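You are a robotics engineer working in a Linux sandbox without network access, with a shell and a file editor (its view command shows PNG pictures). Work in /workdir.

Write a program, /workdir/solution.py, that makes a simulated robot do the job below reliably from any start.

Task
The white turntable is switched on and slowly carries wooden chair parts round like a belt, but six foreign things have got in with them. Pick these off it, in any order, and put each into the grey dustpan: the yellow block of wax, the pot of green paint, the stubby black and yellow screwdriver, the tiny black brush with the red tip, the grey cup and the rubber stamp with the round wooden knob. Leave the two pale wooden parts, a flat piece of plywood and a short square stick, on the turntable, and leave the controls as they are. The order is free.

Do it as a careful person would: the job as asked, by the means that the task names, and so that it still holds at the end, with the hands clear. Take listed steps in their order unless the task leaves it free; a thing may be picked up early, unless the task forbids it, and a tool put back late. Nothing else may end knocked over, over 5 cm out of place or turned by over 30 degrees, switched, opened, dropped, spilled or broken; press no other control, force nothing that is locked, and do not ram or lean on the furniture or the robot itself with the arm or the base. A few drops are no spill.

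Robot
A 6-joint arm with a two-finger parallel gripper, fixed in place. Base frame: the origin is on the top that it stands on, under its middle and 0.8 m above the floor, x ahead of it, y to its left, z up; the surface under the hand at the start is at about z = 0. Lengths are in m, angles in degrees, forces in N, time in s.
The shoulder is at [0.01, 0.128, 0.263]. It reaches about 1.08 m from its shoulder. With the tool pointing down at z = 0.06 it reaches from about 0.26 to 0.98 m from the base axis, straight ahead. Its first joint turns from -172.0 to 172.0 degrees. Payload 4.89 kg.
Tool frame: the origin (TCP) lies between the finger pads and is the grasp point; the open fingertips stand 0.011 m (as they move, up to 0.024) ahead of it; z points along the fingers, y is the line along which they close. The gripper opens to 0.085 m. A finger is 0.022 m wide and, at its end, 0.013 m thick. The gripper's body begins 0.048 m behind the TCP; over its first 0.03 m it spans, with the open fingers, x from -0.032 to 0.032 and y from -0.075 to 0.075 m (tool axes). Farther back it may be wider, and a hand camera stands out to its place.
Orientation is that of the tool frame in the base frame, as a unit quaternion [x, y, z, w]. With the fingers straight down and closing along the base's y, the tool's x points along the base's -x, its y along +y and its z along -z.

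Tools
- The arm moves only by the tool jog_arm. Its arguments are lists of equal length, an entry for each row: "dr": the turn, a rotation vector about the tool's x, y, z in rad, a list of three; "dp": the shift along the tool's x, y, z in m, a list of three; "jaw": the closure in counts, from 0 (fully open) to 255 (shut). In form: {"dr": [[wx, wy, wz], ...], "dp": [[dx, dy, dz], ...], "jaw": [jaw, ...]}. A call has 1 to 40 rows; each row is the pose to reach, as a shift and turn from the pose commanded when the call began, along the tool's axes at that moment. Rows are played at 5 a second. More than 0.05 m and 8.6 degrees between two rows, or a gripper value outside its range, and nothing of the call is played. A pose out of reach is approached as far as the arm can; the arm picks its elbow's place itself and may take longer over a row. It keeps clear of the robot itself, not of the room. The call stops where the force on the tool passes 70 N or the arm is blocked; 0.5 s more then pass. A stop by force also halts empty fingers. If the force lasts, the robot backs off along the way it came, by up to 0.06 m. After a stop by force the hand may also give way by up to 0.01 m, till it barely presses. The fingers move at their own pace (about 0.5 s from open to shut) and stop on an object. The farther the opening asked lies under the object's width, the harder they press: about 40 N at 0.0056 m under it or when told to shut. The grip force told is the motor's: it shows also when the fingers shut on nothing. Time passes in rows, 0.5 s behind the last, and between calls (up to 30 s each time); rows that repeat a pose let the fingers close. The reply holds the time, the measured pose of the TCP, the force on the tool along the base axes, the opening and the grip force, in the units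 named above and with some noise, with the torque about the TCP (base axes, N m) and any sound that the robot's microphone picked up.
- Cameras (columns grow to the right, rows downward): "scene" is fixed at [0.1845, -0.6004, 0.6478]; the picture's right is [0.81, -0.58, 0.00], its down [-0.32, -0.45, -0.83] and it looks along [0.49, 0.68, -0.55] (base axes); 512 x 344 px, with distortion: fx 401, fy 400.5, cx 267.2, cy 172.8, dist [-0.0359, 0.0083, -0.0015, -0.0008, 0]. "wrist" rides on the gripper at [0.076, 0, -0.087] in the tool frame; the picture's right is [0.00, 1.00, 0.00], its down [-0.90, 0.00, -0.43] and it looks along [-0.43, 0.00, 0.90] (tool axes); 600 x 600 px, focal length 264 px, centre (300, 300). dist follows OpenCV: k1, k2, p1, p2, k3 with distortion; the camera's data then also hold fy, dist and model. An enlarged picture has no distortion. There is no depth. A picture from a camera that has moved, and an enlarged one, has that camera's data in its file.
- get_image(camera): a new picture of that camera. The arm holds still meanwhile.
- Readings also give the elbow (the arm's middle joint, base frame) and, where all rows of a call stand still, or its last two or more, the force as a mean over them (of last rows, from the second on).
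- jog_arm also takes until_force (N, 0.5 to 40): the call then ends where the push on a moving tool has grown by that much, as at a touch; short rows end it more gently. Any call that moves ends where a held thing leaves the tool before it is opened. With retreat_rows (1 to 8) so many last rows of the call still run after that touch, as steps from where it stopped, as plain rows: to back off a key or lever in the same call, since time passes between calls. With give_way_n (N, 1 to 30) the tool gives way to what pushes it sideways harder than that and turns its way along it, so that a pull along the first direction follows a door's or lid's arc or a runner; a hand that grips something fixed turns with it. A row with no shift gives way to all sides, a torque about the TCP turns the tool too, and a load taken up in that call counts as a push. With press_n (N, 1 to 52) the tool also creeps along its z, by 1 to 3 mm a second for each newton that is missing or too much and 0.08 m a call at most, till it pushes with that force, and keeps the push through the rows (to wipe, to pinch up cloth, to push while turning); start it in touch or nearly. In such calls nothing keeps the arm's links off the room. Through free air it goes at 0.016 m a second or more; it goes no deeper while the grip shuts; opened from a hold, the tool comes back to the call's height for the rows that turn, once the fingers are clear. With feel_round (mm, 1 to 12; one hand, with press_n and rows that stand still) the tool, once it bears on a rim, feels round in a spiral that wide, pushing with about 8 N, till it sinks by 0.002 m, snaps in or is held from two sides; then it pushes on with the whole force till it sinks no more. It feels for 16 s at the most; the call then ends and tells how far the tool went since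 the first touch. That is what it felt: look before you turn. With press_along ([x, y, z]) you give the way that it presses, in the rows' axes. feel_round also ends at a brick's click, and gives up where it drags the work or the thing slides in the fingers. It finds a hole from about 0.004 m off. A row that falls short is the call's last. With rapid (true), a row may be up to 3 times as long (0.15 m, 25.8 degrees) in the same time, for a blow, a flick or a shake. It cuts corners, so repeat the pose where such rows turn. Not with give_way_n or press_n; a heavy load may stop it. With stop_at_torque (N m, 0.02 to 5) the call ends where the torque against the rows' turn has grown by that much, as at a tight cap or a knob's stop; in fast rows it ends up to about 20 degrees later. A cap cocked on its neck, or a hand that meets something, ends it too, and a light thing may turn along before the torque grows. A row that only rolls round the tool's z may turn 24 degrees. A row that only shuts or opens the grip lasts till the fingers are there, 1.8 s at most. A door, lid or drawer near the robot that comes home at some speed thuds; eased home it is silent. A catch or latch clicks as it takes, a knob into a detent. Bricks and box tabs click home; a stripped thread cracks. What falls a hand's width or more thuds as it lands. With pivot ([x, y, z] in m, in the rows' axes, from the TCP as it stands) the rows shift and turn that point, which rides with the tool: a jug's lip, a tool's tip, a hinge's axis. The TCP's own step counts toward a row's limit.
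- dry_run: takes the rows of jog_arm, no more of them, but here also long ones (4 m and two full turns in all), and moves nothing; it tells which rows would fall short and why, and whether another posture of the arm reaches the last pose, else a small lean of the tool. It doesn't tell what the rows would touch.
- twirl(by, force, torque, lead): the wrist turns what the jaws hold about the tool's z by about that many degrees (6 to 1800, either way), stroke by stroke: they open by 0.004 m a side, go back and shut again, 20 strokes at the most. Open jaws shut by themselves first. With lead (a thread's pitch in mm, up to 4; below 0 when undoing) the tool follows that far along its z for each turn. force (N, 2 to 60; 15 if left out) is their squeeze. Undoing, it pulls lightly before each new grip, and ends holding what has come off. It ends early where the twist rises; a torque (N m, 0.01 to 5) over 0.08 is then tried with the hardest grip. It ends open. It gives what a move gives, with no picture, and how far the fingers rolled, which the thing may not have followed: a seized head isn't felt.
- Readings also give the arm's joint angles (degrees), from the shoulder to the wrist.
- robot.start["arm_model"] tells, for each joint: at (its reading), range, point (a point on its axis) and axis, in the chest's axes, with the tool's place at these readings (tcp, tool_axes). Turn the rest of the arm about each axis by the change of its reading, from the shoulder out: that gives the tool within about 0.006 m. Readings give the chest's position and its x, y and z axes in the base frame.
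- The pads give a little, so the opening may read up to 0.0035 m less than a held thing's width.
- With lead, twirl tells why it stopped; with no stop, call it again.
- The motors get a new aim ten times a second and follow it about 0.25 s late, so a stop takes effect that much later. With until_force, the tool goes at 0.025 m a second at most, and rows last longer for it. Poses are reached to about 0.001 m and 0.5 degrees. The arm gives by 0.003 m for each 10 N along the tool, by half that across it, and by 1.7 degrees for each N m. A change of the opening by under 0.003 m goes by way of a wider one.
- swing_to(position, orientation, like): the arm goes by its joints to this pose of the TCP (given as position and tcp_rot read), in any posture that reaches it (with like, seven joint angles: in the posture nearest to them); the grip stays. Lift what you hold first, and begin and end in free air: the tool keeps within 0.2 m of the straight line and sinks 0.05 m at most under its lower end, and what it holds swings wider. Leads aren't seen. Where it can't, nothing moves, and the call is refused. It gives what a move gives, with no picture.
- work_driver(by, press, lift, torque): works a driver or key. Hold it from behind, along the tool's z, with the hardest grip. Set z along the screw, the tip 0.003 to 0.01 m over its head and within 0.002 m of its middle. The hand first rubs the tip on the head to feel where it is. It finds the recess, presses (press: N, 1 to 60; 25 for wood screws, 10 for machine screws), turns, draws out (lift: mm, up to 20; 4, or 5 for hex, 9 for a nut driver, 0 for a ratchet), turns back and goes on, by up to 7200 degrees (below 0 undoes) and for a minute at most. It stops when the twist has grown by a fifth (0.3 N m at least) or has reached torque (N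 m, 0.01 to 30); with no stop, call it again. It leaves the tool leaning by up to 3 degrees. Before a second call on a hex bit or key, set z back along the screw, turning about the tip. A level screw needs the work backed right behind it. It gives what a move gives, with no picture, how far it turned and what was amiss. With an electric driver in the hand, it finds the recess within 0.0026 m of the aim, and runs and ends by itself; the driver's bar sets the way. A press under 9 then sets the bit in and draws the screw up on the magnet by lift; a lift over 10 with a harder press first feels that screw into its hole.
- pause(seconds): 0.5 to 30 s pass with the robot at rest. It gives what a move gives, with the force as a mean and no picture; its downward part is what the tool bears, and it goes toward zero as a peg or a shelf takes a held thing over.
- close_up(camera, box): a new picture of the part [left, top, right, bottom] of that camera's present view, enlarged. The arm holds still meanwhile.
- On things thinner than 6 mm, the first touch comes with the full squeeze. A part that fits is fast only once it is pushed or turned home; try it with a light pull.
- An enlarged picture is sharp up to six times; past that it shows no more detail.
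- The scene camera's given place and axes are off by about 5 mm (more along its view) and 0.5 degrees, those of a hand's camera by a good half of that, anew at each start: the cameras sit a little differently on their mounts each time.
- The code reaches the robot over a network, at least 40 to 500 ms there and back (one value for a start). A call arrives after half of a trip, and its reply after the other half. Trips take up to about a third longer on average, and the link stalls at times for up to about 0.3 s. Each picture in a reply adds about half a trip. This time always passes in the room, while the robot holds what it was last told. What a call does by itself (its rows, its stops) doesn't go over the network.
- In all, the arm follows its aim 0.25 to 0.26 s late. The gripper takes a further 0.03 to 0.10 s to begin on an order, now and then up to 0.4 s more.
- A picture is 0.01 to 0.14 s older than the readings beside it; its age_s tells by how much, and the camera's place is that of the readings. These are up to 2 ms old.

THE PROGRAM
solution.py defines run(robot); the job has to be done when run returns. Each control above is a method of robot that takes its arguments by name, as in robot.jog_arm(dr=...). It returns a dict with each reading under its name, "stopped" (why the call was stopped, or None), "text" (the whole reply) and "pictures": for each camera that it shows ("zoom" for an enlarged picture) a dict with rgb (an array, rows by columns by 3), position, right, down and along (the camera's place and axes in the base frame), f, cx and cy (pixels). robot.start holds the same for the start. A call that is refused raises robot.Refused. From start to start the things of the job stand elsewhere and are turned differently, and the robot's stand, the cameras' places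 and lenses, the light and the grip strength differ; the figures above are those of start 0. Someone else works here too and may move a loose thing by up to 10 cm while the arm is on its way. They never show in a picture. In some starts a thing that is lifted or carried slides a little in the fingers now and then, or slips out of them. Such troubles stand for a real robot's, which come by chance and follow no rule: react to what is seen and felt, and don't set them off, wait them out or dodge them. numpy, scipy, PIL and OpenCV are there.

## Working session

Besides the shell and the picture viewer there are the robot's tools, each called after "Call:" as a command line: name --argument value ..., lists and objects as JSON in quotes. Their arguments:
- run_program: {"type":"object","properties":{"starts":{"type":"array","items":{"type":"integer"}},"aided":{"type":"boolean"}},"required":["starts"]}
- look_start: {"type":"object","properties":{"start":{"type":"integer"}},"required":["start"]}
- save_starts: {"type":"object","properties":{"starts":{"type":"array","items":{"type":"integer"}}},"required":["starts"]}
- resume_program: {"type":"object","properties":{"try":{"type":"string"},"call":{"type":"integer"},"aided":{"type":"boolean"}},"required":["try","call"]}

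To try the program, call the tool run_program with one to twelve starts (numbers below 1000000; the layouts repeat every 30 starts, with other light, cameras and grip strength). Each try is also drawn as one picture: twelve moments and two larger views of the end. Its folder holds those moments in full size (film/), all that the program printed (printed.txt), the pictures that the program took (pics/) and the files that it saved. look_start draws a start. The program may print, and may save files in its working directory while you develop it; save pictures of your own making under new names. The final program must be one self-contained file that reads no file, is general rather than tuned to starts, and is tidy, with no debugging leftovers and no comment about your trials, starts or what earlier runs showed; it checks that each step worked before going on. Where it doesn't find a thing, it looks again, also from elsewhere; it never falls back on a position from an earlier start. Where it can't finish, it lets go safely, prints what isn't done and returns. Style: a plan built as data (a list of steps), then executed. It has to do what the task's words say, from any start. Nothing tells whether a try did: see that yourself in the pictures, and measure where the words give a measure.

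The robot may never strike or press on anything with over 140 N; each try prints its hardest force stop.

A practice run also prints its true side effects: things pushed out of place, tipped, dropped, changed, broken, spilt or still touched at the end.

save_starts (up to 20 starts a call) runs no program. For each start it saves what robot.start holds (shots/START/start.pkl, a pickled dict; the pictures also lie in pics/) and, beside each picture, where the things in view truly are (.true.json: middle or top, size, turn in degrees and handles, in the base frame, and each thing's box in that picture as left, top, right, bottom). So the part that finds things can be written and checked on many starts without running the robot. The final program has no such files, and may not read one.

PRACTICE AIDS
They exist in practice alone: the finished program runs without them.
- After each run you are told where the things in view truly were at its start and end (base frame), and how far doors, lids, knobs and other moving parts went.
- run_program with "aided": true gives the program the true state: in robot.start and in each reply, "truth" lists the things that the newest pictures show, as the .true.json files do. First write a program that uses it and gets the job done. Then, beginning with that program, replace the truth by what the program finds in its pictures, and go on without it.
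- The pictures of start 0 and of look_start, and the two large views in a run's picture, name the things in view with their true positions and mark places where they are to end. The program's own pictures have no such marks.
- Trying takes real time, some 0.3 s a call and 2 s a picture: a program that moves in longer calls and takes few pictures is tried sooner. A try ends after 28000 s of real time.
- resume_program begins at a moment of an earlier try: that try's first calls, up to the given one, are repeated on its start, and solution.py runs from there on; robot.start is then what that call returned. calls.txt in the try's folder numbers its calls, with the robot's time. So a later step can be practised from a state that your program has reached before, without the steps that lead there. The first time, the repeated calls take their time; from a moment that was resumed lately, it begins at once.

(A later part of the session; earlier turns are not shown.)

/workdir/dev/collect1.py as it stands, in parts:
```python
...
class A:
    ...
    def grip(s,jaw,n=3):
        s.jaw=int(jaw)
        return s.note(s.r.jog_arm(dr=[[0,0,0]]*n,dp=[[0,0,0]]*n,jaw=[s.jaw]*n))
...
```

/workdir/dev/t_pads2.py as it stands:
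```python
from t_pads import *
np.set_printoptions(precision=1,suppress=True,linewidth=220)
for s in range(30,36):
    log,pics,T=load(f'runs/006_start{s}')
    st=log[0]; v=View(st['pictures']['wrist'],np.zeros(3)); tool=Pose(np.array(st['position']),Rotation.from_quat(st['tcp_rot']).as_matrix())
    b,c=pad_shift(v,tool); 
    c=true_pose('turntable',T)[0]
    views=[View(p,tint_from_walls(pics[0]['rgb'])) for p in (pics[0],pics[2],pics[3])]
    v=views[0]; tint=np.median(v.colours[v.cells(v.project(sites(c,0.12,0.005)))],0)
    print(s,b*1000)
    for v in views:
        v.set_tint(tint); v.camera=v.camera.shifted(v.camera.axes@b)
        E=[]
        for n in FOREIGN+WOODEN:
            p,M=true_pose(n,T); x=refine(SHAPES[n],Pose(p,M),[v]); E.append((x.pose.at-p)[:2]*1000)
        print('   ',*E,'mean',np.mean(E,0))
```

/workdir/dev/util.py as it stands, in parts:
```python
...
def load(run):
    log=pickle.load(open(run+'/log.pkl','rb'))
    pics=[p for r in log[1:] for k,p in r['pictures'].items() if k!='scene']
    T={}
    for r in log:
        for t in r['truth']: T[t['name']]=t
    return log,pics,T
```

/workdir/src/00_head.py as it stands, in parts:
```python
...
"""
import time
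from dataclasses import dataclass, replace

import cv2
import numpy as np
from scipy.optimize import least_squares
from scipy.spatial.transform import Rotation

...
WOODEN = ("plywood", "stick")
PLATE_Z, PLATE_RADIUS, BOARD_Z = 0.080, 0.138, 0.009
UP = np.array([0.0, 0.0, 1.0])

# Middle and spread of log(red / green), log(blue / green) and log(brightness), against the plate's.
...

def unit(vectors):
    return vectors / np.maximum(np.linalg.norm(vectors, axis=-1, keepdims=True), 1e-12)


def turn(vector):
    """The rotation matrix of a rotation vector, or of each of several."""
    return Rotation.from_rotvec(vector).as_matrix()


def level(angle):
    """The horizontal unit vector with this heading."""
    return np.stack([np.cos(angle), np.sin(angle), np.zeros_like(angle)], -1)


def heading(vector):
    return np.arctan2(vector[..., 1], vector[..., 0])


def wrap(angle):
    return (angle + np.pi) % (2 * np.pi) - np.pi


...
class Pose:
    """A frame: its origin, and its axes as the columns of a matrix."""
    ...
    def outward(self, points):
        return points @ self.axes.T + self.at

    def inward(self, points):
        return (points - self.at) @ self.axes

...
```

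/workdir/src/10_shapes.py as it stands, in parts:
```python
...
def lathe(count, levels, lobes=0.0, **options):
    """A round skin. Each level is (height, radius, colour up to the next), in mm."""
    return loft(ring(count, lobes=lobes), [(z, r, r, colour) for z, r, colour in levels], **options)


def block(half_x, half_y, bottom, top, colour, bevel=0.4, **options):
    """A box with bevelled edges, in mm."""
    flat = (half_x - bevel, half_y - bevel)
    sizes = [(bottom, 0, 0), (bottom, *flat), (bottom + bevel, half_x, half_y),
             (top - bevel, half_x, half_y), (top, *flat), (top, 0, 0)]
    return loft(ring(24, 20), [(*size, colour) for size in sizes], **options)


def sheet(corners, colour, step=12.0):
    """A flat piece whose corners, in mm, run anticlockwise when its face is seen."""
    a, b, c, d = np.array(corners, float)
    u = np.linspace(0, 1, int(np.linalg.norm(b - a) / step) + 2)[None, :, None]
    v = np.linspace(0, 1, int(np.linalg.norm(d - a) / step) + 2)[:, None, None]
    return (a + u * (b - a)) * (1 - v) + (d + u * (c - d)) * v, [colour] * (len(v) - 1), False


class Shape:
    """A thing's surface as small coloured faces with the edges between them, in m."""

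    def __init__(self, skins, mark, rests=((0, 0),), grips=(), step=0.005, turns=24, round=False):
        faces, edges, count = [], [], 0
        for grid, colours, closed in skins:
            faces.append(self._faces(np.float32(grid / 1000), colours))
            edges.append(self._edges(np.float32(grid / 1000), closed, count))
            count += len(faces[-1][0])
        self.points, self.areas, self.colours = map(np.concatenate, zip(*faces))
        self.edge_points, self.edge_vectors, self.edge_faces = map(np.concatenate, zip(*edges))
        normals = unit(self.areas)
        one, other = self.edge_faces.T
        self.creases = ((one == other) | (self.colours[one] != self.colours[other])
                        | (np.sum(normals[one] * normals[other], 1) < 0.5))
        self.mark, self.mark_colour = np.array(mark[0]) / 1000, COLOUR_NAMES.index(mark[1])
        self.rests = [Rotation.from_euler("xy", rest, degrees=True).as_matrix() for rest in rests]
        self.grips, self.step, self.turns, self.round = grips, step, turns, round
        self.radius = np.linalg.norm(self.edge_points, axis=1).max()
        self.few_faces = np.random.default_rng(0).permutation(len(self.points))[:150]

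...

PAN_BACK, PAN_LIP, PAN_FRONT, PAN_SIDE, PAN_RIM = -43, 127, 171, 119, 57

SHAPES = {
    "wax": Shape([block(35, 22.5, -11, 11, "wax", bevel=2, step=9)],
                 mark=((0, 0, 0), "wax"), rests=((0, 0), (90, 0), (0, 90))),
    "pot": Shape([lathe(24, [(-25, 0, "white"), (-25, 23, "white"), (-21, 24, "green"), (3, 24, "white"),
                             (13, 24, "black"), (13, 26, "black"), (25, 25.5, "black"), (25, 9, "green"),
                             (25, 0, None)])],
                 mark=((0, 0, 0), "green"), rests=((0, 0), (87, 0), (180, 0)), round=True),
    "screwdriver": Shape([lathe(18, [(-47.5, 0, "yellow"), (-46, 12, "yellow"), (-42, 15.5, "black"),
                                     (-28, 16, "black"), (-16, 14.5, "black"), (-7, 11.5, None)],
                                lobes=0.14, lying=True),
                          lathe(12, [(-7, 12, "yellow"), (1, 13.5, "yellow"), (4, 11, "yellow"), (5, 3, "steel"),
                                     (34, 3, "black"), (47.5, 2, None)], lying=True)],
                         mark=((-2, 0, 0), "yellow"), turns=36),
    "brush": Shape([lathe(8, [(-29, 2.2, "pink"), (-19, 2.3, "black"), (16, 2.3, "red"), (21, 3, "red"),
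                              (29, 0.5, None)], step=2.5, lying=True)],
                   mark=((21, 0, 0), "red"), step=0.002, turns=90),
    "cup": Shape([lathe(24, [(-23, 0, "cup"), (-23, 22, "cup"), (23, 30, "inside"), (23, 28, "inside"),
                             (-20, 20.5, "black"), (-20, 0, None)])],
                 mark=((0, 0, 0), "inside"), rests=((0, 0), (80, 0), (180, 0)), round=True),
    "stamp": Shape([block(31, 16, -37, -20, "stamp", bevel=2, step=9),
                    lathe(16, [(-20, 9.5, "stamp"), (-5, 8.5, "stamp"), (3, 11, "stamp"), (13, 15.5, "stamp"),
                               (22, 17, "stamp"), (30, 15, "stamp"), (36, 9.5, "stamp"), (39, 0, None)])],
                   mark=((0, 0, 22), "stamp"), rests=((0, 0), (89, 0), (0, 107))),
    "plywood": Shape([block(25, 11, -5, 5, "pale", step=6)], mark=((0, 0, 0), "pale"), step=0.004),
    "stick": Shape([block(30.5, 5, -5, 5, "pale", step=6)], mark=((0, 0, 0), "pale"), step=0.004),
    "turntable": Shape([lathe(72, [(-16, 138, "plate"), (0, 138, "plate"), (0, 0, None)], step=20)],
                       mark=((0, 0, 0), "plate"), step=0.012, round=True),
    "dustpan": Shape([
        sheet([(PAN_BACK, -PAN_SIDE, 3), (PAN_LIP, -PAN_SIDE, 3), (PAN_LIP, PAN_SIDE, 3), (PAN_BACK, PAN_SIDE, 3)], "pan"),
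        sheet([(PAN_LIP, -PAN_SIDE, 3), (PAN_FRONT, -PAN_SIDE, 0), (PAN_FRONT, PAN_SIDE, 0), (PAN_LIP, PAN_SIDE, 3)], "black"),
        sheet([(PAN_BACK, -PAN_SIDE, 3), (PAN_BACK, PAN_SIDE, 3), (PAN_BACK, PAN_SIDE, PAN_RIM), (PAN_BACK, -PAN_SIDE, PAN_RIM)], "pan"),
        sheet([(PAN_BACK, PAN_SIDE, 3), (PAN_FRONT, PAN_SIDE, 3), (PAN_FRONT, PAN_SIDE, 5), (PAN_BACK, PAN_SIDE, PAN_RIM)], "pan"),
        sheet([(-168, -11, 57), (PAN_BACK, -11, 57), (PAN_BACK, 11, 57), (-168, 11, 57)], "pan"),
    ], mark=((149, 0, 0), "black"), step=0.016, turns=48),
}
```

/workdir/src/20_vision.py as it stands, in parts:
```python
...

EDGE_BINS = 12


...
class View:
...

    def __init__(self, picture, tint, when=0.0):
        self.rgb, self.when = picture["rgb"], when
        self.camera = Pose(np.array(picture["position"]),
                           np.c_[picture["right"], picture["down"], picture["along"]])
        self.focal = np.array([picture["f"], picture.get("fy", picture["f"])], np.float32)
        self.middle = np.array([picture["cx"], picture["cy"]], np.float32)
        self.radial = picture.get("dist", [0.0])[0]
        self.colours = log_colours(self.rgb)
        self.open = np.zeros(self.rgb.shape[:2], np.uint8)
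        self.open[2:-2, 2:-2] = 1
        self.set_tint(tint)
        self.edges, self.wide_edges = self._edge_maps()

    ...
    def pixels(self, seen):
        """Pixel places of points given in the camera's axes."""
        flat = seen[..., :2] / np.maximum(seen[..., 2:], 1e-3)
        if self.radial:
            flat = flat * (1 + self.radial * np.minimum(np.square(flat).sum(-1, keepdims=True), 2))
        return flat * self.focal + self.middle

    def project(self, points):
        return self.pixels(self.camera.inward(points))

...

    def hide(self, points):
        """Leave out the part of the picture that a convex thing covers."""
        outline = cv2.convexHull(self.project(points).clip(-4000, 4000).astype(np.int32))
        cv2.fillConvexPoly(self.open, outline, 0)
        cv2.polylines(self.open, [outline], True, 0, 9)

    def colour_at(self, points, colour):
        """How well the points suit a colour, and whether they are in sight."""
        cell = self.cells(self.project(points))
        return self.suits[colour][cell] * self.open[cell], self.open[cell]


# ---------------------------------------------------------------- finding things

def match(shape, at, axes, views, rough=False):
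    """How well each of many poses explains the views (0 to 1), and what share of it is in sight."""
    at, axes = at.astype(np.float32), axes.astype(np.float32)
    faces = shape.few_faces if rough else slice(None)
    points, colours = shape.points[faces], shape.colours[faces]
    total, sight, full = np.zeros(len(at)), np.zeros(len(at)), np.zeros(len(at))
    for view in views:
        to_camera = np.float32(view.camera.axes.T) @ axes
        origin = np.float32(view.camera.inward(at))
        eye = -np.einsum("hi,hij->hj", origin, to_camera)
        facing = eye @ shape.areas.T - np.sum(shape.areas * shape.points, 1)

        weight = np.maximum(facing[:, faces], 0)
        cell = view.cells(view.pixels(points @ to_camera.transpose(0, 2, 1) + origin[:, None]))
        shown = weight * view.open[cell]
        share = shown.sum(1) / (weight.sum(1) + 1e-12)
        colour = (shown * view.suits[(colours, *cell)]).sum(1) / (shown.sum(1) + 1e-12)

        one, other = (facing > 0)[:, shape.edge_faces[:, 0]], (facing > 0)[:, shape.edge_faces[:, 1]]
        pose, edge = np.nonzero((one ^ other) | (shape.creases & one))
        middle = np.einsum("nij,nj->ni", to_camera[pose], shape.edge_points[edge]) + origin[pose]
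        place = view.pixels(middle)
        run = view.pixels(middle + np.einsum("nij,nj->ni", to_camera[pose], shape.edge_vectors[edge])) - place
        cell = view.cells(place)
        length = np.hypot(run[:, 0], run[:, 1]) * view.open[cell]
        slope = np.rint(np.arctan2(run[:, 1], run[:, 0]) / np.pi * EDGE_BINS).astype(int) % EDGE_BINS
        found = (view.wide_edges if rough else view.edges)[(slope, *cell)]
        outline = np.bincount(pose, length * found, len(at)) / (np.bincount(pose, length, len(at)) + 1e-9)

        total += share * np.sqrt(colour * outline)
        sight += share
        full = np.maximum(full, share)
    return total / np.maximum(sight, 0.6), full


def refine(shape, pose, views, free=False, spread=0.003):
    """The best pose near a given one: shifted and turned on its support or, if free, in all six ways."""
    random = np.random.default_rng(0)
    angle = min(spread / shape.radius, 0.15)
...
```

```bash
cd /workdir && python3 dev/t_pads2.py
```

```text
30 [ 4.3 -0.9  3.1]
    [ 0.2 -0.4] [2.5 0.2] [ 1.1 -0.1] [-0.2 -0.6] [ 0.4 -0.4] [ 2.2 -0.2] [1.9 0.1] [-0.2 -0.7] mean [ 1.  -0.3]
    [ 1.8 -0.8] [ 1.2 -1.2] [ 0.9 -1.4] [-0.3 -2.2] [ 1.1 -1.5] [ 1.9 -2. ] [ 1.4 -1.3] [ 1.9 -1.6] mean [ 1.2 -1.5]
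    [2.7 0.4] [ 3.1 -0. ] [2.9 0.1] [0.9 0.1] [ 1.6 -0.6] [ 2.8 -0. ] [ 2.4 -1.6] [ 1.3 -0.9] mean [ 2.2 -0.3]
31 [ 5.5 -0.3  1.8]
    [ 0.8 -0.7] [ 1.9 -0.3] [ 0.9 -0.5] [-1.5 -0.7] [-0.8 -0.6] [ 0.1 -0.4] [ 0.8 -1.2] [ 0.7 -0.5] mean [ 0.4 -0.6]
    [-0.3 -2.9] [ 0.8 -3.6] [ 0.5 -2.9] [-0.8 -3.7] [-0.2 -2.5] [-0.1 -3.6] [ 0.4 -2.8] [ 0.4 -3.3] mean [ 0.1 -3.2]
    [3.2 0.5] [3.2 0.1] [ 3.7 -0.1] [1.2 1.1] [3.7 0.7] [ 1.6 -0.6] [ 4.  -1.2] [ 3.1 -0.1] mean [3.  0.1]
32 [-0.6 -1.2  3.1]
    [ 1.1 -0.1] [ 2.5 -0.3] [ 1.3 -0. ] [ 0.2 -0. ] [-0.  -1.2] [1.8 0.1] [ 1.5 -0.6] [ 1.8 -0.4] mean [ 1.3 -0.3]
    [ 1.6 -0.2] [ 1.6 -1.3] [ 1.1 -0.7] [ 1.2 -1.4] [ 1.5 -1. ] [ 1.3 -1.1] [ 1.4 -0.3] [ 2.8 -0.5] mean [ 1.5 -0.8]
    [2.3 0.9] [2.7 0.4] [1.4 0.1] [0.7 1.2] [ 1.  -0.6] [1.8 0.5] [ 2.1 -0.8] [ 2.3 -0.5] mean [1.8 0.2]
33 [-1.3  1.2 -5.8]
    [-0.6  1.1] [1.7 0.8] [-0.2  1. ] [-1.9  2.3] [0.4 0.3] [-2.2  0.3] [0.5 0.1] [-1.4  0.7] mean [-0.4  0.8]
    [ 0.7 -1.5] [ 0.7 -2.9] [ 0.  -1.4] [-1.6 -1.5] [ 0.1 -2. ] [-1.4 -2.8] [ 0.5 -1.6] [ 0.4 -1.9] mean [-0.1 -2. ]
    [2.3 1.3] [2.2 2.1] [2.2 1.9] [0.4 3.2] [1.1 1.5] [1.6 1.7] [2.  0.2] [1.7 0.6] mean [1.7 1.6]
34 [ 5.7  0.7 -0.3]
    [-0.  -0.6] [1.1 0.8] [-0.4  0.5] [-0.3  0.2] [ 0.5 -0. ] [ 0.3 -0.5] [ 2.1 -1. ] [ 1.1 -0.9] mean [ 0.6 -0.2]
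    [-1.7 -3. ] [-0.2 -2. ] [-2. -1.] [-3.2 -1.2] [-1.3 -1.2] [-1.4 -1.8] [-0.5 -1.8] [-0.3 -2.3] mean [-1.3 -1.8]
    [ 2.5 -1.7] [ 3.  -1.2] [ 2.3 -1. ] [ 0.3 -0.6] [ 1.7 -1.4] [ 2.3 -1.4] [ 3.  -3.7] [ 2.  -2.7] mean [ 2.1 -1.7]
35 [ 3.1  2.7 -2.1]
    [0.1 0.2] [1.  1.6] [0.2 1.5] [-1.6  2. ] [-0.2  1. ] [-0.6  1.4] [0.7 0.1] [-0.1  0.8] mean [-0.1  1.1]
    [-2.4  1.4] [-2.1  1.1] [-2.3  2. ] [-4.3  2.6] [-2.2  1.6] [-3.2  1.1] [-1.8  1.3] [-2.1  0.9] mean [-2.6  1.5]
    [ 0.5 -2.7] [ 0.2 -1.4] [ 0.6 -2.1] [-0.9 -1. ] [ 0.1 -2.4] [ 0.2 -1.6] [ 1.  -4.2] [ 0.9 -2.8] mean [ 0.3 -2.3]
```

```bash
cd /workdir && python3 - <<'EOF'
import re
h=open('src/00_head.py').read()
h=h.replace('''import time
from dataclasses import dataclass, replace

import cv2
import numpy as np
from scipy.optimize import least_squares
''','''import copy
import itertools
import time
from dataclasses import dataclass

import cv2
import numpy as np
from scipy.ndimage import map_coordinates
''')
h=h.replace('''PLATE_Z, PLATE_RADIUS, BOARD_Z = 0.080, 0.138, 0.009
UP = np.array([0.0, 0.0, 1.0])
''','''ROUNDS, TRIES_EACH = 12, 5

PLATE_Z, PLATE_RADIUS, PLATE_THICKNESS, BOARD_Z, PAN_FLOOR_Z = 0.080, 0.138, 0.016, 0.009, 0.013
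PAN_BACK, PAN_COMB, PAN_LIP, PAN_FRONT, PAN_SIDE, PAN_RIM = -43, -31, 127, 171, 119, 57  # mm, in its own axes
UP = np.array([0.0, 0.0, 1.0])
''')
h=h.replace('''def unit(vectors):''','''class Trouble(Exception):
    """A step did not work."""


# ---------------------------------------------------------------- geometry

def unit(vectors):''')
h=h.replace('''def level(angle):''','''def turn_vector(axes):
    return Rotation.from_matrix(axes).as_rotvec()


def level(angle):''')
open('src/00_head.py','w').write(h)

s=open('src/10_shapes.py').read()
s=s.replace('''    def __init__(self, skins, mark, rests=((0, 0),), grips=(), step=0.005, turns=24, round=False):''','''    def __init__(self, skins, mark, good, rests=((0, 0),), step=0.005, turns=24, round=False):''')
s=s.replace('''self.grips, self.step, self.turns, self.round = grips, step, turns, round''','''self.good, self.step, self.turns, self.round = good, step, turns, round
        self.cloud = np.vstack([self.edge_points + share * self.edge_vectors for share in (-0.5, -0.25, 0, 0.25, 0.5)])''')
s=s.replace('''    """A thing's surface as small coloured faces with the edges between them, in m."""
''','''    """A thing's surface as small coloured faces with the edges between them, in m.

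    mark: a spot and its colour, to search by. good: the least score that counts as a sighting.
    rests: the ways it can lie, as turns about x and y. step, turns: how finely it is searched for.
    """
''')
s=s[:s.index('PAN_BACK, PAN_LIP')]+'''SHAPES = {
    "wax": Shape([block(35, 22.5, -11, 11, "wax", bevel=2, step=9)],
                 mark=((0, 0, 0), "wax"), good=0.6, rests=((0, 0), (90, 0), (0, 90))),
    "pot": Shape([lathe(24, [(-25, 0, "white"), (-25, 23, "white"), (-21, 24, "green"), (3, 24, "white"),
                             (13, 24, "black"), (13, 26, "black"), (25, 25.5, "black"), (25, 9, "green"),
                             (25, 0, None)])],
                 mark=((0, 0, 0), "green"), good=0.55, rests=((0, 0), (87, 0), (180, 0)), round=True),
    "screwdriver": Shape([lathe(18, [(-47.5, 0, "yellow"), (-46, 12, "yellow"), (-42, 15.5, "black"),
                                     (-28, 16, "black"), (-16, 14.5, "black"), (-7, 11.5, None)],
                                lobes=0.14, lying=True),
                          lathe(12, [(-7, 12, "yellow"), (1, 13.5, "yellow"), (4, 11, "yellow"), (5, 3, "steel"),
                                     (34, 3, "black"), (47.5, 2, None)], lying=True)],
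                         mark=((-2, 0, 0), "yellow"), good=0.55, turns=36),
    "brush": Shape([lathe(8, [(-29, 2.2, "pink"), (-19, 2.3, "black"), (16, 2.3, "red"), (21, 3, "red"),
                              (29, 0.5, None)], step=2.5, lying=True)],
                   mark=((21, 0, 0), "red"), good=0.55, step=0.002, turns=90),
    "cup": Shape([lathe(24, [(-23, 0, "cup"), (-23, 22, "cup"), (23, 30, "inside"), (23, 28, "inside"),
                             (-20, 20.5, "black"), (-20, 0, None)])],
                 mark=((0, 0, 0), "inside"), good=0.58, rests=((0, 0), (80, 0), (180, 0)), round=True),
    "stamp": Shape([block(31, 16, -37, -20, "stamp", bevel=2, step=9),
                    lathe(16, [(-20, 9.5, "stamp"), (-5, 8.5, "stamp"), (3, 11, "stamp"), (13, 15.5, "stamp"),
                               (22, 17, "stamp"), (30, 15, "stamp"), (36, 9.5, "stamp"), (39, 0, None)])],
                   mark=((0, 0, 22), "stamp"), good=0.5, rests=((0, 0), (89, 0), (0, 107))),
    "plywood": Shape([block(25, 11, -5, 5, "pale", step=6)], mark=((0, 0, 0), "pale"), good=0.65, step=0.004),
    "stick": Shape([block(30.5, 5, -5, 5, "pale", step=6)], mark=((0, 0, 0), "pale"), good=0.65, step=0.004),
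    "turntable": Shape([lathe(72, [(-16, 138, "plate"), (0, 138, "plate"), (0, 0, None)], step=20)],
                       mark=((0, 0, 0), "plate"), good=0.45, step=0.012, round=True),
    "dustpan": Shape([
        sheet([(PAN_BACK, -PAN_SIDE, 3), (PAN_LIP, -PAN_SIDE, 3),
               (PAN_LIP, PAN_SIDE, 3), (PAN_BACK, PAN_SIDE, 3)], "pan"),
        sheet([(PAN_LIP, -PAN_SIDE, 3), (PAN_FRONT, -PAN_SIDE, 0),
               (PAN_FRONT, PAN_SIDE, 0), (PAN_LIP, PAN_SIDE, 3)], "black"),
        sheet([(PAN_BACK, -PAN_SIDE, 3), (PAN_BACK, PAN_SIDE, 3),
               (PAN_BACK, PAN_SIDE, PAN_RIM), (PAN_BACK, -PAN_SIDE, PAN_RIM)], "pan"),
        sheet([(PAN_BACK, PAN_SIDE, 3), (PAN_FRONT, PAN_SIDE, 3),
               (PAN_FRONT, PAN_SIDE, 5), (PAN_BACK, PAN_SIDE, PAN_RIM)], "pan"),
        sheet([(PAN_FRONT, -PAN_SIDE, 3), (PAN_BACK, -PAN_SIDE, 3),
               (PAN_BACK, -PAN_SIDE, PAN_RIM), (PAN_FRONT, -PAN_SIDE, 5)], "pan"),
        sheet([(-168, -11, PAN_RIM), (PAN_BACK, -11, PAN_RIM), (PAN_BACK, 11, PAN_RIM), (-168, 11, PAN_RIM)], "pan"),
    ], mark=((149, 0, 0), "black"), good=0.45, step=0.016, turns=48),
}


@dataclass
class Handling:
    """How a thing is taken and where it goes, in mm.

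    holds: spots to grip, the best first. spine: its own axis that the fingers close across.
    skim: the least height of the fingertips over its foot. berth: its usual place in the dustpan.
    """
    holds: tuple
    spine: int
    skim: float
    berth: tuple


HANDLING = {
    "stamp": Handling(((0, 0, 22),), 2, 4, (10, -88)),
    "cup": Handling(((0, 0, 0),), 2, 4, (10, 0)),
    "pot": Handling(((0, 0, 0),), 2, 4, (6, 80)),
    "screwdriver": Handling(((-25, 0, 0), (-32, 0, 0), (-18, 0, 0)), 0, 2, (92, 60)),
    "wax": Handling(((0, 0, 0), (10, 0, 0), (-10, 0, 0)), 0, 4, (92, -50)),
    "brush": Handling(tuple((x, 0, 0) for x in (0, -8, 8, -16, 16, -24)), 0, 0, (55, 20)),
}
'''
open('src/10_shapes.py','w').write(s)

v=open('src/20_vision.py').read()
v=v.replace('''    def __init__(self, picture, tint, when=0.0):
        self.rgb, self.when = picture["rgb"], when
''','''    def __init__(self, picture, tint):
        self.rgb = picture["rgb"]
''')
a=v.index('    def hide(self, points):'); b=v.index('    def colour_at(')
v=v[:a]+'''    def without(self, clouds):
        """The same view, less the parts that these convex things cover."""
        view = copy.copy(self)
        view.open = self.open.copy()
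        for cloud in clouds:
            outline = cv2.convexHull(self.project(cloud).clip(-4000, 4000).astype(np.int32))
            cv2.fillConvexPoly(view.open, outline, 0)
            cv2.polylines(view.open, [outline], True, 0, 5)
        return view

'''+v[b:]
a=v.index('# ---------------------------------------------------------------- finding things')
v=v[:a]+'''# ---------------------------------------------------------------- finding things

@dataclass
class Sighting:
    pose: Pose
    score: float
    sight: float


def match(shape, at, axes, view, rough=False):
    """How well each of many poses explains the view (0 to 1), and what share of the thing is in sight."""
    faces = shape.few_faces if rough else slice(None)
    to_camera = np.float32(view.camera.axes.T @ axes)
    origin = np.float32(view.camera.inward(at))
    eye = -np.einsum("hi,hij->hj", origin, to_camera)
    facing = eye @ shape.areas.T - np.sum(shape.areas * shape.points, 1)

    weight = np.maximum(facing[:, faces], 0)
    cell = view.cells(view.pixels(shape.points[faces] @ to_camera.transpose(0, 2, 1) + origin[:, None]))
    shown = weight * view.open[cell]
    sight = shown.sum(1) / (weight.sum(1) + 1e-12)
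    colour = (shown * view.suits[(shape.colours[faces], *cell)]).sum(1) / (shown.sum(1) + 1e-12)

    one, other = (facing > 0)[:, shape.edge_faces[:, 0]], (facing > 0)[:, shape.edge_faces[:, 1]]
    pose, edge = np.nonzero((one ^ other) | (shape.creases & one))
    middle = np.einsum("nij,nj->ni", to_camera[pose], shape.edge_points[edge]) + origin[pose]
    place = view.pixels(middle)
    run = view.pixels(middle + np.einsum("nij,nj->ni", to_camera[pose], shape.edge_vectors[edge])) - place
    cell = view.cells(place)
    length = np.hypot(run[:, 0], run[:, 1]) * view.open[cell]
    slope = np.rint(np.arctan2(run[:, 1], run[:, 0]) / np.pi * EDGE_BINS).astype(int) % EDGE_BINS
    found = (view.wide_edges if rough else view.edges)[(slope, *cell)]
    outline = np.bincount(pose, length * found, len(at)) / (np.bincount(pose, length, len(at)) + 1e-9)
    return np.sqrt(colour * outline) * np.minimum(sight / ENOUGH_SIGHT, 1), sight


def rate(shape, pose, view):
    scores, sight = match(shape, pose.at[None], pose.axes[None], view)
    return Sighting(pose, scores[0], sight[0])


def refine(shape, pose, view):
    """The best sighting near a pose, shifted and turned on its support."""
    random = np.random.default_rng(0)
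    spread = 0.6 * shape.step
    scale = np.array([spread, spread, 0, 0, 0, min(spread / shape.radius, 0.15)])
    for _ in range(8):
        steps = random.normal(size=(60, 6)) * scale
        scores, _ = match(shape, pose.at + steps[:, :3], turn(steps[:, 3:]) @ pose.axes, view)
        step = steps[np.argsort(scores)[-6:]].mean(0)
        pose = Pose(pose.at + step[:3], turn(step[3:]) @ pose.axes)
        scale *= 0.7
    return rate(shape, pose, view)


def sites(middle, radius, step):
    """A level grid of points that fills a disc."""
    ticks = np.arange(-radius, radius + step, step)
    grid = np.stack(np.meshgrid(ticks, ticks, [0.0]), -1).reshape(-1, 3)
    return middle + grid[np.linalg.norm(grid, axis=1) <= radius]


def search(shape, view, ground, tumbled=False):
    """The best sighting of a shape that rests on any of the ground points, or None; upright unless tumbled."""
    guesses = []
    for rest in shape.rests if tumbled else shape.rests[:1]:
        mark = rest @ shape.mark
        marks = ground + UP * (mark[2] - (shape.edge_points @ rest[2]).min())
        suit = view.colour_at(marks, shape.mark_colour)
        count = 1 if shape.round and abs(rest[2, 2]) > 0.99 else shape.turns
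        marks = marks[np.argsort(-suit)[:min(np.sum(suit > 0.25), 20000 // count)]]
        axes = np.tile(turn(np.outer(np.arange(count) * 2 * np.pi / count, UP)) @ rest, (len(marks), 1, 1))
        at = np.repeat(marks, count, 0) - axes @ shape.mark
        if len(at):
            scores = np.concatenate([match(shape, at[k:k + 1000], axes[k:k + 1000], view, rough=True)[0]
                                     for k in range(0, len(at), 1000)])
            for _ in range(3):
                best = scores.argmax()
                guesses.append((scores[best], Pose(at[best], axes[best])))
                alike = np.abs(axes[:, :, 0] @ axes[best, :, 0]) > 0.9
                scores[alike & (np.linalg.norm(at - at[best], axis=1) < 3 * shape.step)] = 0
    top = max((score for score, _ in guesses), default=0)
    tried = [refine(shape, pose, view) for score, pose in guesses if score > 0.8 * top]
    return max(tried, key=lambda sighting: sighting.score, default=None)


def camera_shift(view, tool):
    """How far the hand camera sits from its told place, in its own axes, by the light strips on the open pads."""
    side, inner, outer, rear = 11, 43.9, 49.1, -26.5
    along, across = np.linspace(rear + 2, 7, 12), np.linspace(inner + 1, outer - 1, 12)
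    pairs = np.array([[(side, inner + inset, z) for z in along] + [(side, outer - inset, z) for z in along[:6]]
                      + [(side, y, rear + inset) for y in across] for inset in (0.4, -0.4)]) / 1000
    seen = view.camera.inward(tool.outward(np.concatenate([pairs, pairs * (1, -1, 1)], 1)))
    best = np.zeros(3)
    for step, count in ((0.0007, 17), (0.00015, 6)):
        ticks = np.arange(-count, count + 1) * step
        shifts = best + np.stack(np.meshgrid(ticks, ticks, ticks), -1).reshape(-1, 3)
        place = view.pixels(np.float32(seen) - np.float32(shifts)[:, None, None]) - 0.5
        light = map_coordinates(view.colours[..., 2], [place[..., 1], place[..., 0]], order=1)
        best = shifts[np.sqrt(np.maximum(light[:, 0] - light[:, 1], 0)).mean(1).argmax()]
    return best


def find_wall(views, hub):
    """The wall behind the turntable, by the dark seam at its foot, as a pose whose x points into it."""
    angles, gaps = np.radians(np.arange(0, 360, 1.0)), np.arange(0.11, 0.34, 0.002)
    along = np.arange(-0.5, 0.5, 0.01)
    points = (hub * [1, 1, 0] + level(angles)[:, None, None] * gaps[:, None, None]
              + level(angles + np.pi / 2)[:, None, None] * along[:, None])
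    side, votes = 7, 0
    for view in views:
        cell = view.cells(view.project(points))
        eye = view.camera.at
        clear = np.linalg.norm(eye + (points - eye) * (1 - PLATE_Z / eye[2]) - hub, axis=-1) > PLATE_RADIUS + 0.01
        usable = clear & (view.open[cell] > 0) & (np.abs(view.tinted[cell][..., :2] - (0, -0.09)).max(-1) < 0.07)
        usable = usable[:, side:-side] & usable[:, :-2 * side] & usable[:, 2 * side:]
        light = view.tinted[cell][..., 2]
        beside = np.minimum(light[:, :-2 * side], light[:, 2 * side:])
        votes = votes + (usable * (beside > -0.3) * (beside - light[:, side:-side]).clip(-0.05, 0.15)).sum(2)
    row, column = np.unravel_index(votes.argmax(), votes.shape)
    return Pose(hub + level(angles[row]) * gaps[column + side], turn(UP * angles[row]))
'''
v=v.replace('''        """How well the points suit a colour, and whether they are in sight."""
        cell = self.cells(self.project(points))
        return self.suits[colour][cell] * self.open[cell], self.open[cell]''','''        """How well the points suit a colour; 0 for those out of sight."""
        cell = self.cells(self.project(points))
        return self.suits[colour][cell] * self.open[cell]''')
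v=v.replace('EDGE_BINS = 12\n','EDGE_BINS, ENOUGH_SIGHT = 12, 0.5\n')
open('src/20_vision.py','w').write(v)
EOF
cat > src/30_planning.py <<'EOF'


# ---------------------------------------------------------------- the hand and the room for it

FULL_OPENING, PAD_HALF_WIDTH, GRIP_DEPTH = 0.0853, 0.011, 0.030
FIRST_JOINT = np.array([0.06, 0.0, 0.263])
WRIST_LENGTH, ARM_OFFSET, ARM_STRETCH, TWIST_LIMIT = 0.242, 0.127, 0.912, np.radians(155)
HEADROOM, WALL_GAP = 0.03, 0.015


def pointing_down(yaw):
    """Tool axes with the fingers straight down and the camera on the side opposite to this heading."""
    return turn(np.multiply.outer(yaw, UP)) @ np.diag([-1.0, 1.0, -1.0])


def lean_and_yaw(axes):
    """Tool axes as a lean (a rotation vector) away from straight down, and the yaw before that lean."""
    normal = np.cross(-UP, axes[..., 2])
    lean = unit(normal) * np.arcsin(np.linalg.norm(normal, axis=-1, keepdims=True))
    return lean, heading(-(turn(-lean) @ axes)[..., 0])


def arm_heading(at, axes):
    """The heading of the arm's plane with the tool in this pose."""
    wrist = at - axes[..., 2] * WRIST_LENGTH - FIRST_JOINT
    return heading(wrist) - np.arcsin(ARM_OFFSET / np.maximum(np.hypot(wrist[..., 0], wrist[..., 1]), ARM_OFFSET))


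def twist(at, axes):
    """How far the last joint is from the middle of its range."""
    return wrap(lean_and_yaw(axes)[1] - arm_heading(at, axes))


def reachable(at, axes):
    wrist = at - axes[..., 2] * WRIST_LENGTH - FIRST_JOINT
    return ((np.linalg.norm(wrist, axis=-1) < ARM_STRETCH) & (np.hypot(wrist[..., 0], wrist[..., 1]) > 0.2)
            & (np.abs(twist(at, axes)) < TWIST_LIMIT))


def tip_length(opening):
    """How far the fingertips stand ahead of the TCP."""
    return np.sqrt(0.0575 ** 2 - (opening / 2 - 0.0057) ** 2) - 0.033


def hand_boxes(opening):
    """The hand as boxes in the tool's axes, each as its ranges along x, y and z."""
    half, tip = opening * 500, tip_length(opening) * 1000
    one_side = np.array([[(-11, 11), (half, half + 7), (tip - 38, tip)],
                         [(-11, 11), (half + 7, half + 13), (tip - 40, tip - 6)],
                         [(-14, 14), (half + 2, half + 32.5), (tip - 57, tip - 39)],
                         [(-19.5, 19.5), (7, half + 13.5), (-84, tip - 39)],
                         [(-14, 14), (half + 20, 75), (-93, -34)]])
    body = [[(-32, 32), (-43, 43), (-103, -56)], [(70, 100), (-13, 13), (-118, -85)],
            [(-58, -36), (-17, 17), (-120, -85)], [(-45, 45), (-45, 45), (-290, -103)]]
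    return np.concatenate([one_side, one_side * np.array([[1], [-1], [1]]), body]) / 1000


def corners(box):
    return np.array(list(itertools.product(*box)))


def hand_points(opening):
    """Points along the edges and over the front faces of the hand's boxes."""
    clouds = []
    for box in hand_boxes(opening):
        step = 0.005 if box[2, 1] > -0.04 else 0.012
        grid = corners([np.linspace(low, high, int(abs(high - low) / step) + 2) for low, high in box])
        outermost = (grid == box[:, 0]) | (grid == box[:, 1])
        clouds.append(grid[(outermost.sum(1) > 1) | (grid[:, 2] == box[2, 1])])
    return np.float32(np.vstack(clouds))


def wall_gap(wall, at, axes):
    """How far the hand and the end of the forearm stay from the wall, for each of many poses."""
    points = corners(hand_boxes(FULL_OPENING)[0])
    points = np.vstack([corners(box) for box in hand_boxes(FULL_OPENING)])
    hand = points @ axes.transpose(0, 2, 1) + at[:, None]
    plane = arm_heading(at, axes)
    forearm = at - axes[..., 2] * WRIST_LENGTH - 0.1 * level(plane) - ARM_OFFSET * level(plane + np.pi / 2)
    return -np.maximum(wall.inward(hand)[..., 0].max(1), wall.inward(forearm)[..., 0] + 0.06)


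class Room:
    """The free room round a spot: at each height, the level distance to the nearest obstacle."""
    CELL, COUNT, LAYER, LAYERS, LEEWAY = 0.0015, 400, 0.003, 60, 0.003

    def __init__(self, middle, clouds):
        self.corner = np.float32(middle[:2] - self.CELL * self.COUNT / 2)
        points = np.vstack([np.zeros((1, 3)), *clouds])
        heights = np.full((self.COUNT, self.COUNT), -1, np.float32)
        np.maximum.at(heights, self._cells(points), points[:, 2])
        heights = cv2.morphologyEx(heights, cv2.MORPH_CLOSE, np.ones((7, 7), np.uint8))
        free = [np.uint8(heights + self.LEEWAY < layer * self.LAYER) for layer in range(self.LAYERS)]
        self.gaps = np.minimum([cv2.distanceTransform(each, cv2.DIST_L2, 5) for each in free], 100) * self.CELL

    def _cells(self, points):
        cells = ((points[..., :2] - self.corner) / self.CELL).astype(int).clip(0, self.COUNT - 1)
        return cells[..., 0], cells[..., 1]

    def gap(self, points):
        """The least distance to an obstacle, for each set of points."""
        layer = (points[..., 2] / self.LAYER + 0.5).astype(int).clip(0, self.LAYERS - 1)
        return self.gaps[(layer, *self._cells(points))].min(-1)


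@dataclass
class Grip:
    """A tool pose with the width of the thing, the opening to come and go with, and the room to spare."""
    tool: Pose
    width: float
    opening: float
    gap: float


def spans(cloud, hold, yaws, lowest):
    """For each yaw, the middle and the width of the part of a thing that would lie between the pads."""
    cloud = cloud[cloud[:, 2] >= lowest] - hold
    for yaw in yaws:
        across = level(yaw + np.pi / 2)
        span = cloud[np.abs(cloud @ level(yaw)) < PAD_HALF_WIDTH] @ across
        yield yaw, hold + across * (span.max() + span.min()) / 2, np.ptp(span)


def choose_grip(name, pose, room, wall, hand, hover_z):
    """The best way to take a thing from above, or None. Grips near the hand's present yaw are preferred."""
    handling, cloud = HANDLING[name], pose.outward(SHAPES[name].cloud)
    tips_z = max(cloud[:, 2].min() + handling.skim / 1000, cloud[:, 2].max() - GRIP_DEPTH)
    spine = pose.axes[:, handling.spine]
    yaws = heading(spine) + np.arange(0, 2 * np.pi - 0.01, np.pi if abs(spine[2]) < 0.7 else np.pi / 18)
    leans = np.radians([(roll, pitch, 0) for roll in (0, -6, 6) for pitch in range(-32, 33, 8)])
    best, best_merit = None, -np.inf
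    for rank, hold in enumerate(pose.outward(np.array(handling.holds) / 1000)):
        options = list(spans(cloud, hold, yaws, tips_z))
        width = min(span for _, _, span in options)
        options = [(yaw, middle) for yaw, middle, span in options if span < width + 0.003]
        axes = np.concatenate([pointing_down(yaw) @ turn(leans) for yaw, _ in options])
        contact = np.repeat([middle for _, middle in options], len(leans), 0)
        contact[:, 2] = tips_z + min(0.015, (cloud[:, 2].max() - tips_z) / 2)
        shut = hand_points(width)
        at = contact - axes[..., 2] * ((tips_z - contact[:, 2] - (axes[:, 2] @ shut.T).min(1)) / -axes[:, 2, 2])[:, None]
        cost = (np.tile(np.abs(leans) @ (0.03, 0.007, 0), len(options)) + 0.0004 * rank
                + 0.0004 * np.abs(twist(at, axes) - twist(hand.at, hand.axes)))
        usable = (reachable(at, axes) & reachable(at * (1, 1, 0) + UP * hover_z, axes)
                  & (wall_gap(wall, at, axes) > WALL_GAP))
        for play in (0.011, 0.008, 0.0055, 0.0035):
            opening = min(width + 2 * play, FULL_OPENING)
            points = np.vstack([shut, hand_points(opening)])
            gap = np.minimum(room.gap(points @ np.float32(axes).transpose(0, 2, 1) + np.float32(at)[:, None]),
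                             (opening - width) / 2 + 0.001)
            merit = np.where(usable & (gap > 0), gap - cost + 0.05 * play, -np.inf)
            k = merit.argmax()
            if merit[k] > best_merit:
                best, best_merit = Grip(Pose(at[k], axes[k]), width, opening, gap[k]), merit[k]
    return best


def choose_place(name, in_hand, grip, pan, room, wall, hand):
    """The best way to set a held thing down in the dustpan as it stood before, or None."""
    thing = grip.tool * in_hand
    cloud = thing.outward(SHAPES[name].edge_points[::3])
    foot = np.array([*thing.at[:2], cloud[:, 2].min()])
    opening = min(grip.width + 0.009, FULL_OPENING)
    points = np.vstack([cloud, grip.tool.outward(hand_points(opening))]) - foot
    points = points[points[:, 2] < room.LAYER * room.LAYERS]
    spots = corners([np.arange(PAN_COMB + 20, PAN_LIP - 10, 7), np.arange(15 - PAN_SIDE, PAN_SIDE - 14, 8), [0]]) / 1000
    places = pan.outward(spots) * (1, 1, 0) + UP * PAN_FLOOR_Z
    detour = 0.04 * np.linalg.norm(spots[:, :2] - np.array(HANDLING[name].berth) / 1000, axis=1)
    square = heading(pan.axes[:, 0]) - heading(thing.axes[:, 0])
    best, best_merit = None, -np.inf
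    for spin in turn(np.outer(square + np.radians(np.arange(0, 360, 15)), UP)):
        at = places + spin @ (grip.tool.at - foot)
        axes = np.tile(spin @ grip.tool.axes, (len(at), 1, 1))
        outline = (cloud - foot) @ spin.T @ pan.axes
        inside = np.min([PAN_LIP / 1000 + 0.008 - spots[:, 0] - outline[:, 0].max(),
                         spots[:, 0] + outline[:, 0].min() - PAN_COMB / 1000,
                         PAN_SIDE / 1000 - spots[:, 1] - outline[:, 1].max(),
                         PAN_SIDE / 1000 + spots[:, 1] + outline[:, 1].min()], 0)
        gap = np.minimum(room.gap(np.float32(points @ spin.T) + np.float32(places)[:, None]), inside)
        usable = reachable(at, axes) & (wall_gap(wall, at, axes) > WALL_GAP) & (gap > 0)
        cost = detour + 0.0006 * np.abs(twist(at, axes) - twist(hand.at, hand.axes))
        merit = np.where(usable, np.minimum(gap, 0.011) - cost, -np.inf)
        k = merit.argmax()
        if merit[k] > best_merit:
            best, best_merit = Grip(Pose(at[k], axes[k]), grip.width, opening, gap[k]), merit[k]
    return best
EOF
sed -i '/points = corners(hand_boxes(FULL_OPENING)\[0\])/d' src/30_planning.py
python3 - <<'EOF'
import glob
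for f in ['/workdir/runs/005_start26/printed.txt']:
    print(open(f).read()[:2500])
import pickle
log=pickle.load(open('/workdir/runs/005_start26/log.pkl','rb'))
for r in log:
    if r.get('stopped'): print(r['stopped']); print(r['text'])
EOF
```

```text
0 11.8 [0.62, -0.1, 0.3] 0.0853 0.1 [0.6, -0.5, -0.6] None plate -17.2 [0.855, -0.137, 0.103]
50 13.2 [0.62, -0.1, 0.3] 0.0684 0.1 [-0.7, -0.2, -0.3] None plate -17.2 [0.855, -0.137, 0.103]
100 14.6 [0.62, -0.1, 0.3] 0.0522 0.0 [-0.1, -1.1, 0.0] None plate -17.2 [0.855, -0.137, 0.103]
150 16.0 [0.62, -0.1, 0.3] 0.035 0.0 [-0.1, 0.6, -0.1] None plate -17.2 [0.855, -0.137, 0.103]
200 17.3 [0.62, -0.1001, 0.3] 0.0182 0.1 [0.7, -0.4, -0.4] None plate -17.2 [0.855, -0.137, 0.103]
225 18.9 [0.62, -0.1, 0.3] 0.01 0.1 [0.0, -0.1, -1.7] None plate -17.2 [0.855, -0.137, 0.103]
255 20.3 [0.62, -0.1, 0.3] 0.0 29.0 [-0.2, -1.5, 0.3] None plate -17.2 [0.855, -0.137, 0.103]
 23.9 [0.8003, -0.0392, 0.2996] 0.0851 0.0 [0.5, 0.4, -0.1] None plate -17.2 [0.855, -0.137, 0.103]
 25.4 [0.7795, -0.0891, 0.2118] 0.0851 0.1 [-0.1, -0.8, -0.5] None plate -17.2 [0.855, -0.137, 0.103]
 27.3 [0.7779, -0.0894, 0.104] 0.0724 0.1 [0.3, -0.2, -0.1] None plate -17.3 [0.855, -0.137, 0.103]
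 28.8 [0.7779, -0.0894, 0.1038] 0.0447 36.4 [0.2, -0.3, -0.3] None plate -17.0 [0.856, -0.137, 0.103]
 30.2 [0.7793, -0.089, 0.2411] 0.0447 36.2 [0.1, 0.0, -0.6] None plate -17.0 [0.856, -0.137, 0.103]
 32.1 [0.5783, -0.0363, 0.2389] 0.0447 36.7 [0.0, 0.0, 0.6] None plate -17.0 [0.856, -0.137, 0.103]
 33.8 [0.5778, -0.0359, 0.06] 0.0447 36.6 [0.7, 0.6, 0.1] None plate -17.0 [0.856, -0.137, 0.103]
 35.5 [0.5782, -0.036, 0.0414] 0.0447 36.4 [-0.1, -0.2, 1.0] stopped in row 2: the force on the tool changed by as much as was asked; the commanded pose now lies on the row's line, as far along as the tool got plate -17.0 [0.856, -0.137, 0.103]
t: 35.5
position: [0.5782, -0.036, 0.0414]
tcp_rot: [-0.242, 0.97, 0.001, 0.002]
wrist_force: [-0.1, -0.2, 1.0]
moment: [0.03, 0.0, -0.03]
grip_width: 0.0447
gripper_force: 36.4
joint angles: [-19.1, 30.6, 0.0, 121.3, 152.0, 89.7, -47.1]
elbow: [0.2663, -0.0654, 0.6308]
joints allow a turn about the tool's z of: [220.0, -120.0]
chest position: [-0.0001, -0.0, 0.2632]
chest axes: [[1.0, 0.0, 0.0], [0.0, 1.0, 0.0], [0.0, 0.0, 1.0]]
stopped in row 2: the force on the tool changed by as much as was asked; the commanded pose now lies on the row's line, as far along as the tool got
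 36.9 [0.5782, -0.036, 0.0414] 0.0649 0.0 [0.4, -0.3, -0.4] None plate -17.0 [0.856, -0.137, 0.103]
 38.7 [0.5767, -0.0338, 0.2599] 0.0649 0.0 [0.1, 1.0, 0.5] None plate -17.0 [0.856, -0.137, 0.103]
 40.6 [0.8016, -0.0397, 0.2992] 0.0649 0.1 [-0.2, -0.2, -0.9] None plate -17.0 [0.856, -0.137, 0.103]
 
stopped in row 2: the force on the tool changed by as much as was asked; the commanded pose now lies on the row's line, as far along as the tool got
t: 35.5
position: [0.5782, -0.036, 0.0414]
tcp_rot: [-0.242, 0.97, 0.001, 0.002]
wrist_force: [-0.1, -0.2, 1.0]
moment: [0.03, 0.0, -0.03]
grip_width: 0.0447
gripper_force: 36.4
joint angles: [-19.1, 30.6, 0.0, 121.3, 152.0, 89.7, -47.1]
elbow: [0.2663, -0.0654, 0.6308]
joints allow a turn about the tool's z of: [220.0, -120.0]
chest position: [-0.0001, -0.0, 0.2632]
chest axes: [[1.0, 0.0, 0.0], [0.0, 1.0, 0.0], [0.0, 0.0, 1.0]]
stopped in row 2: the force on the tool changed by as much as was asked; the commanded pose now lies on the row's line, as far along as the tool got
```

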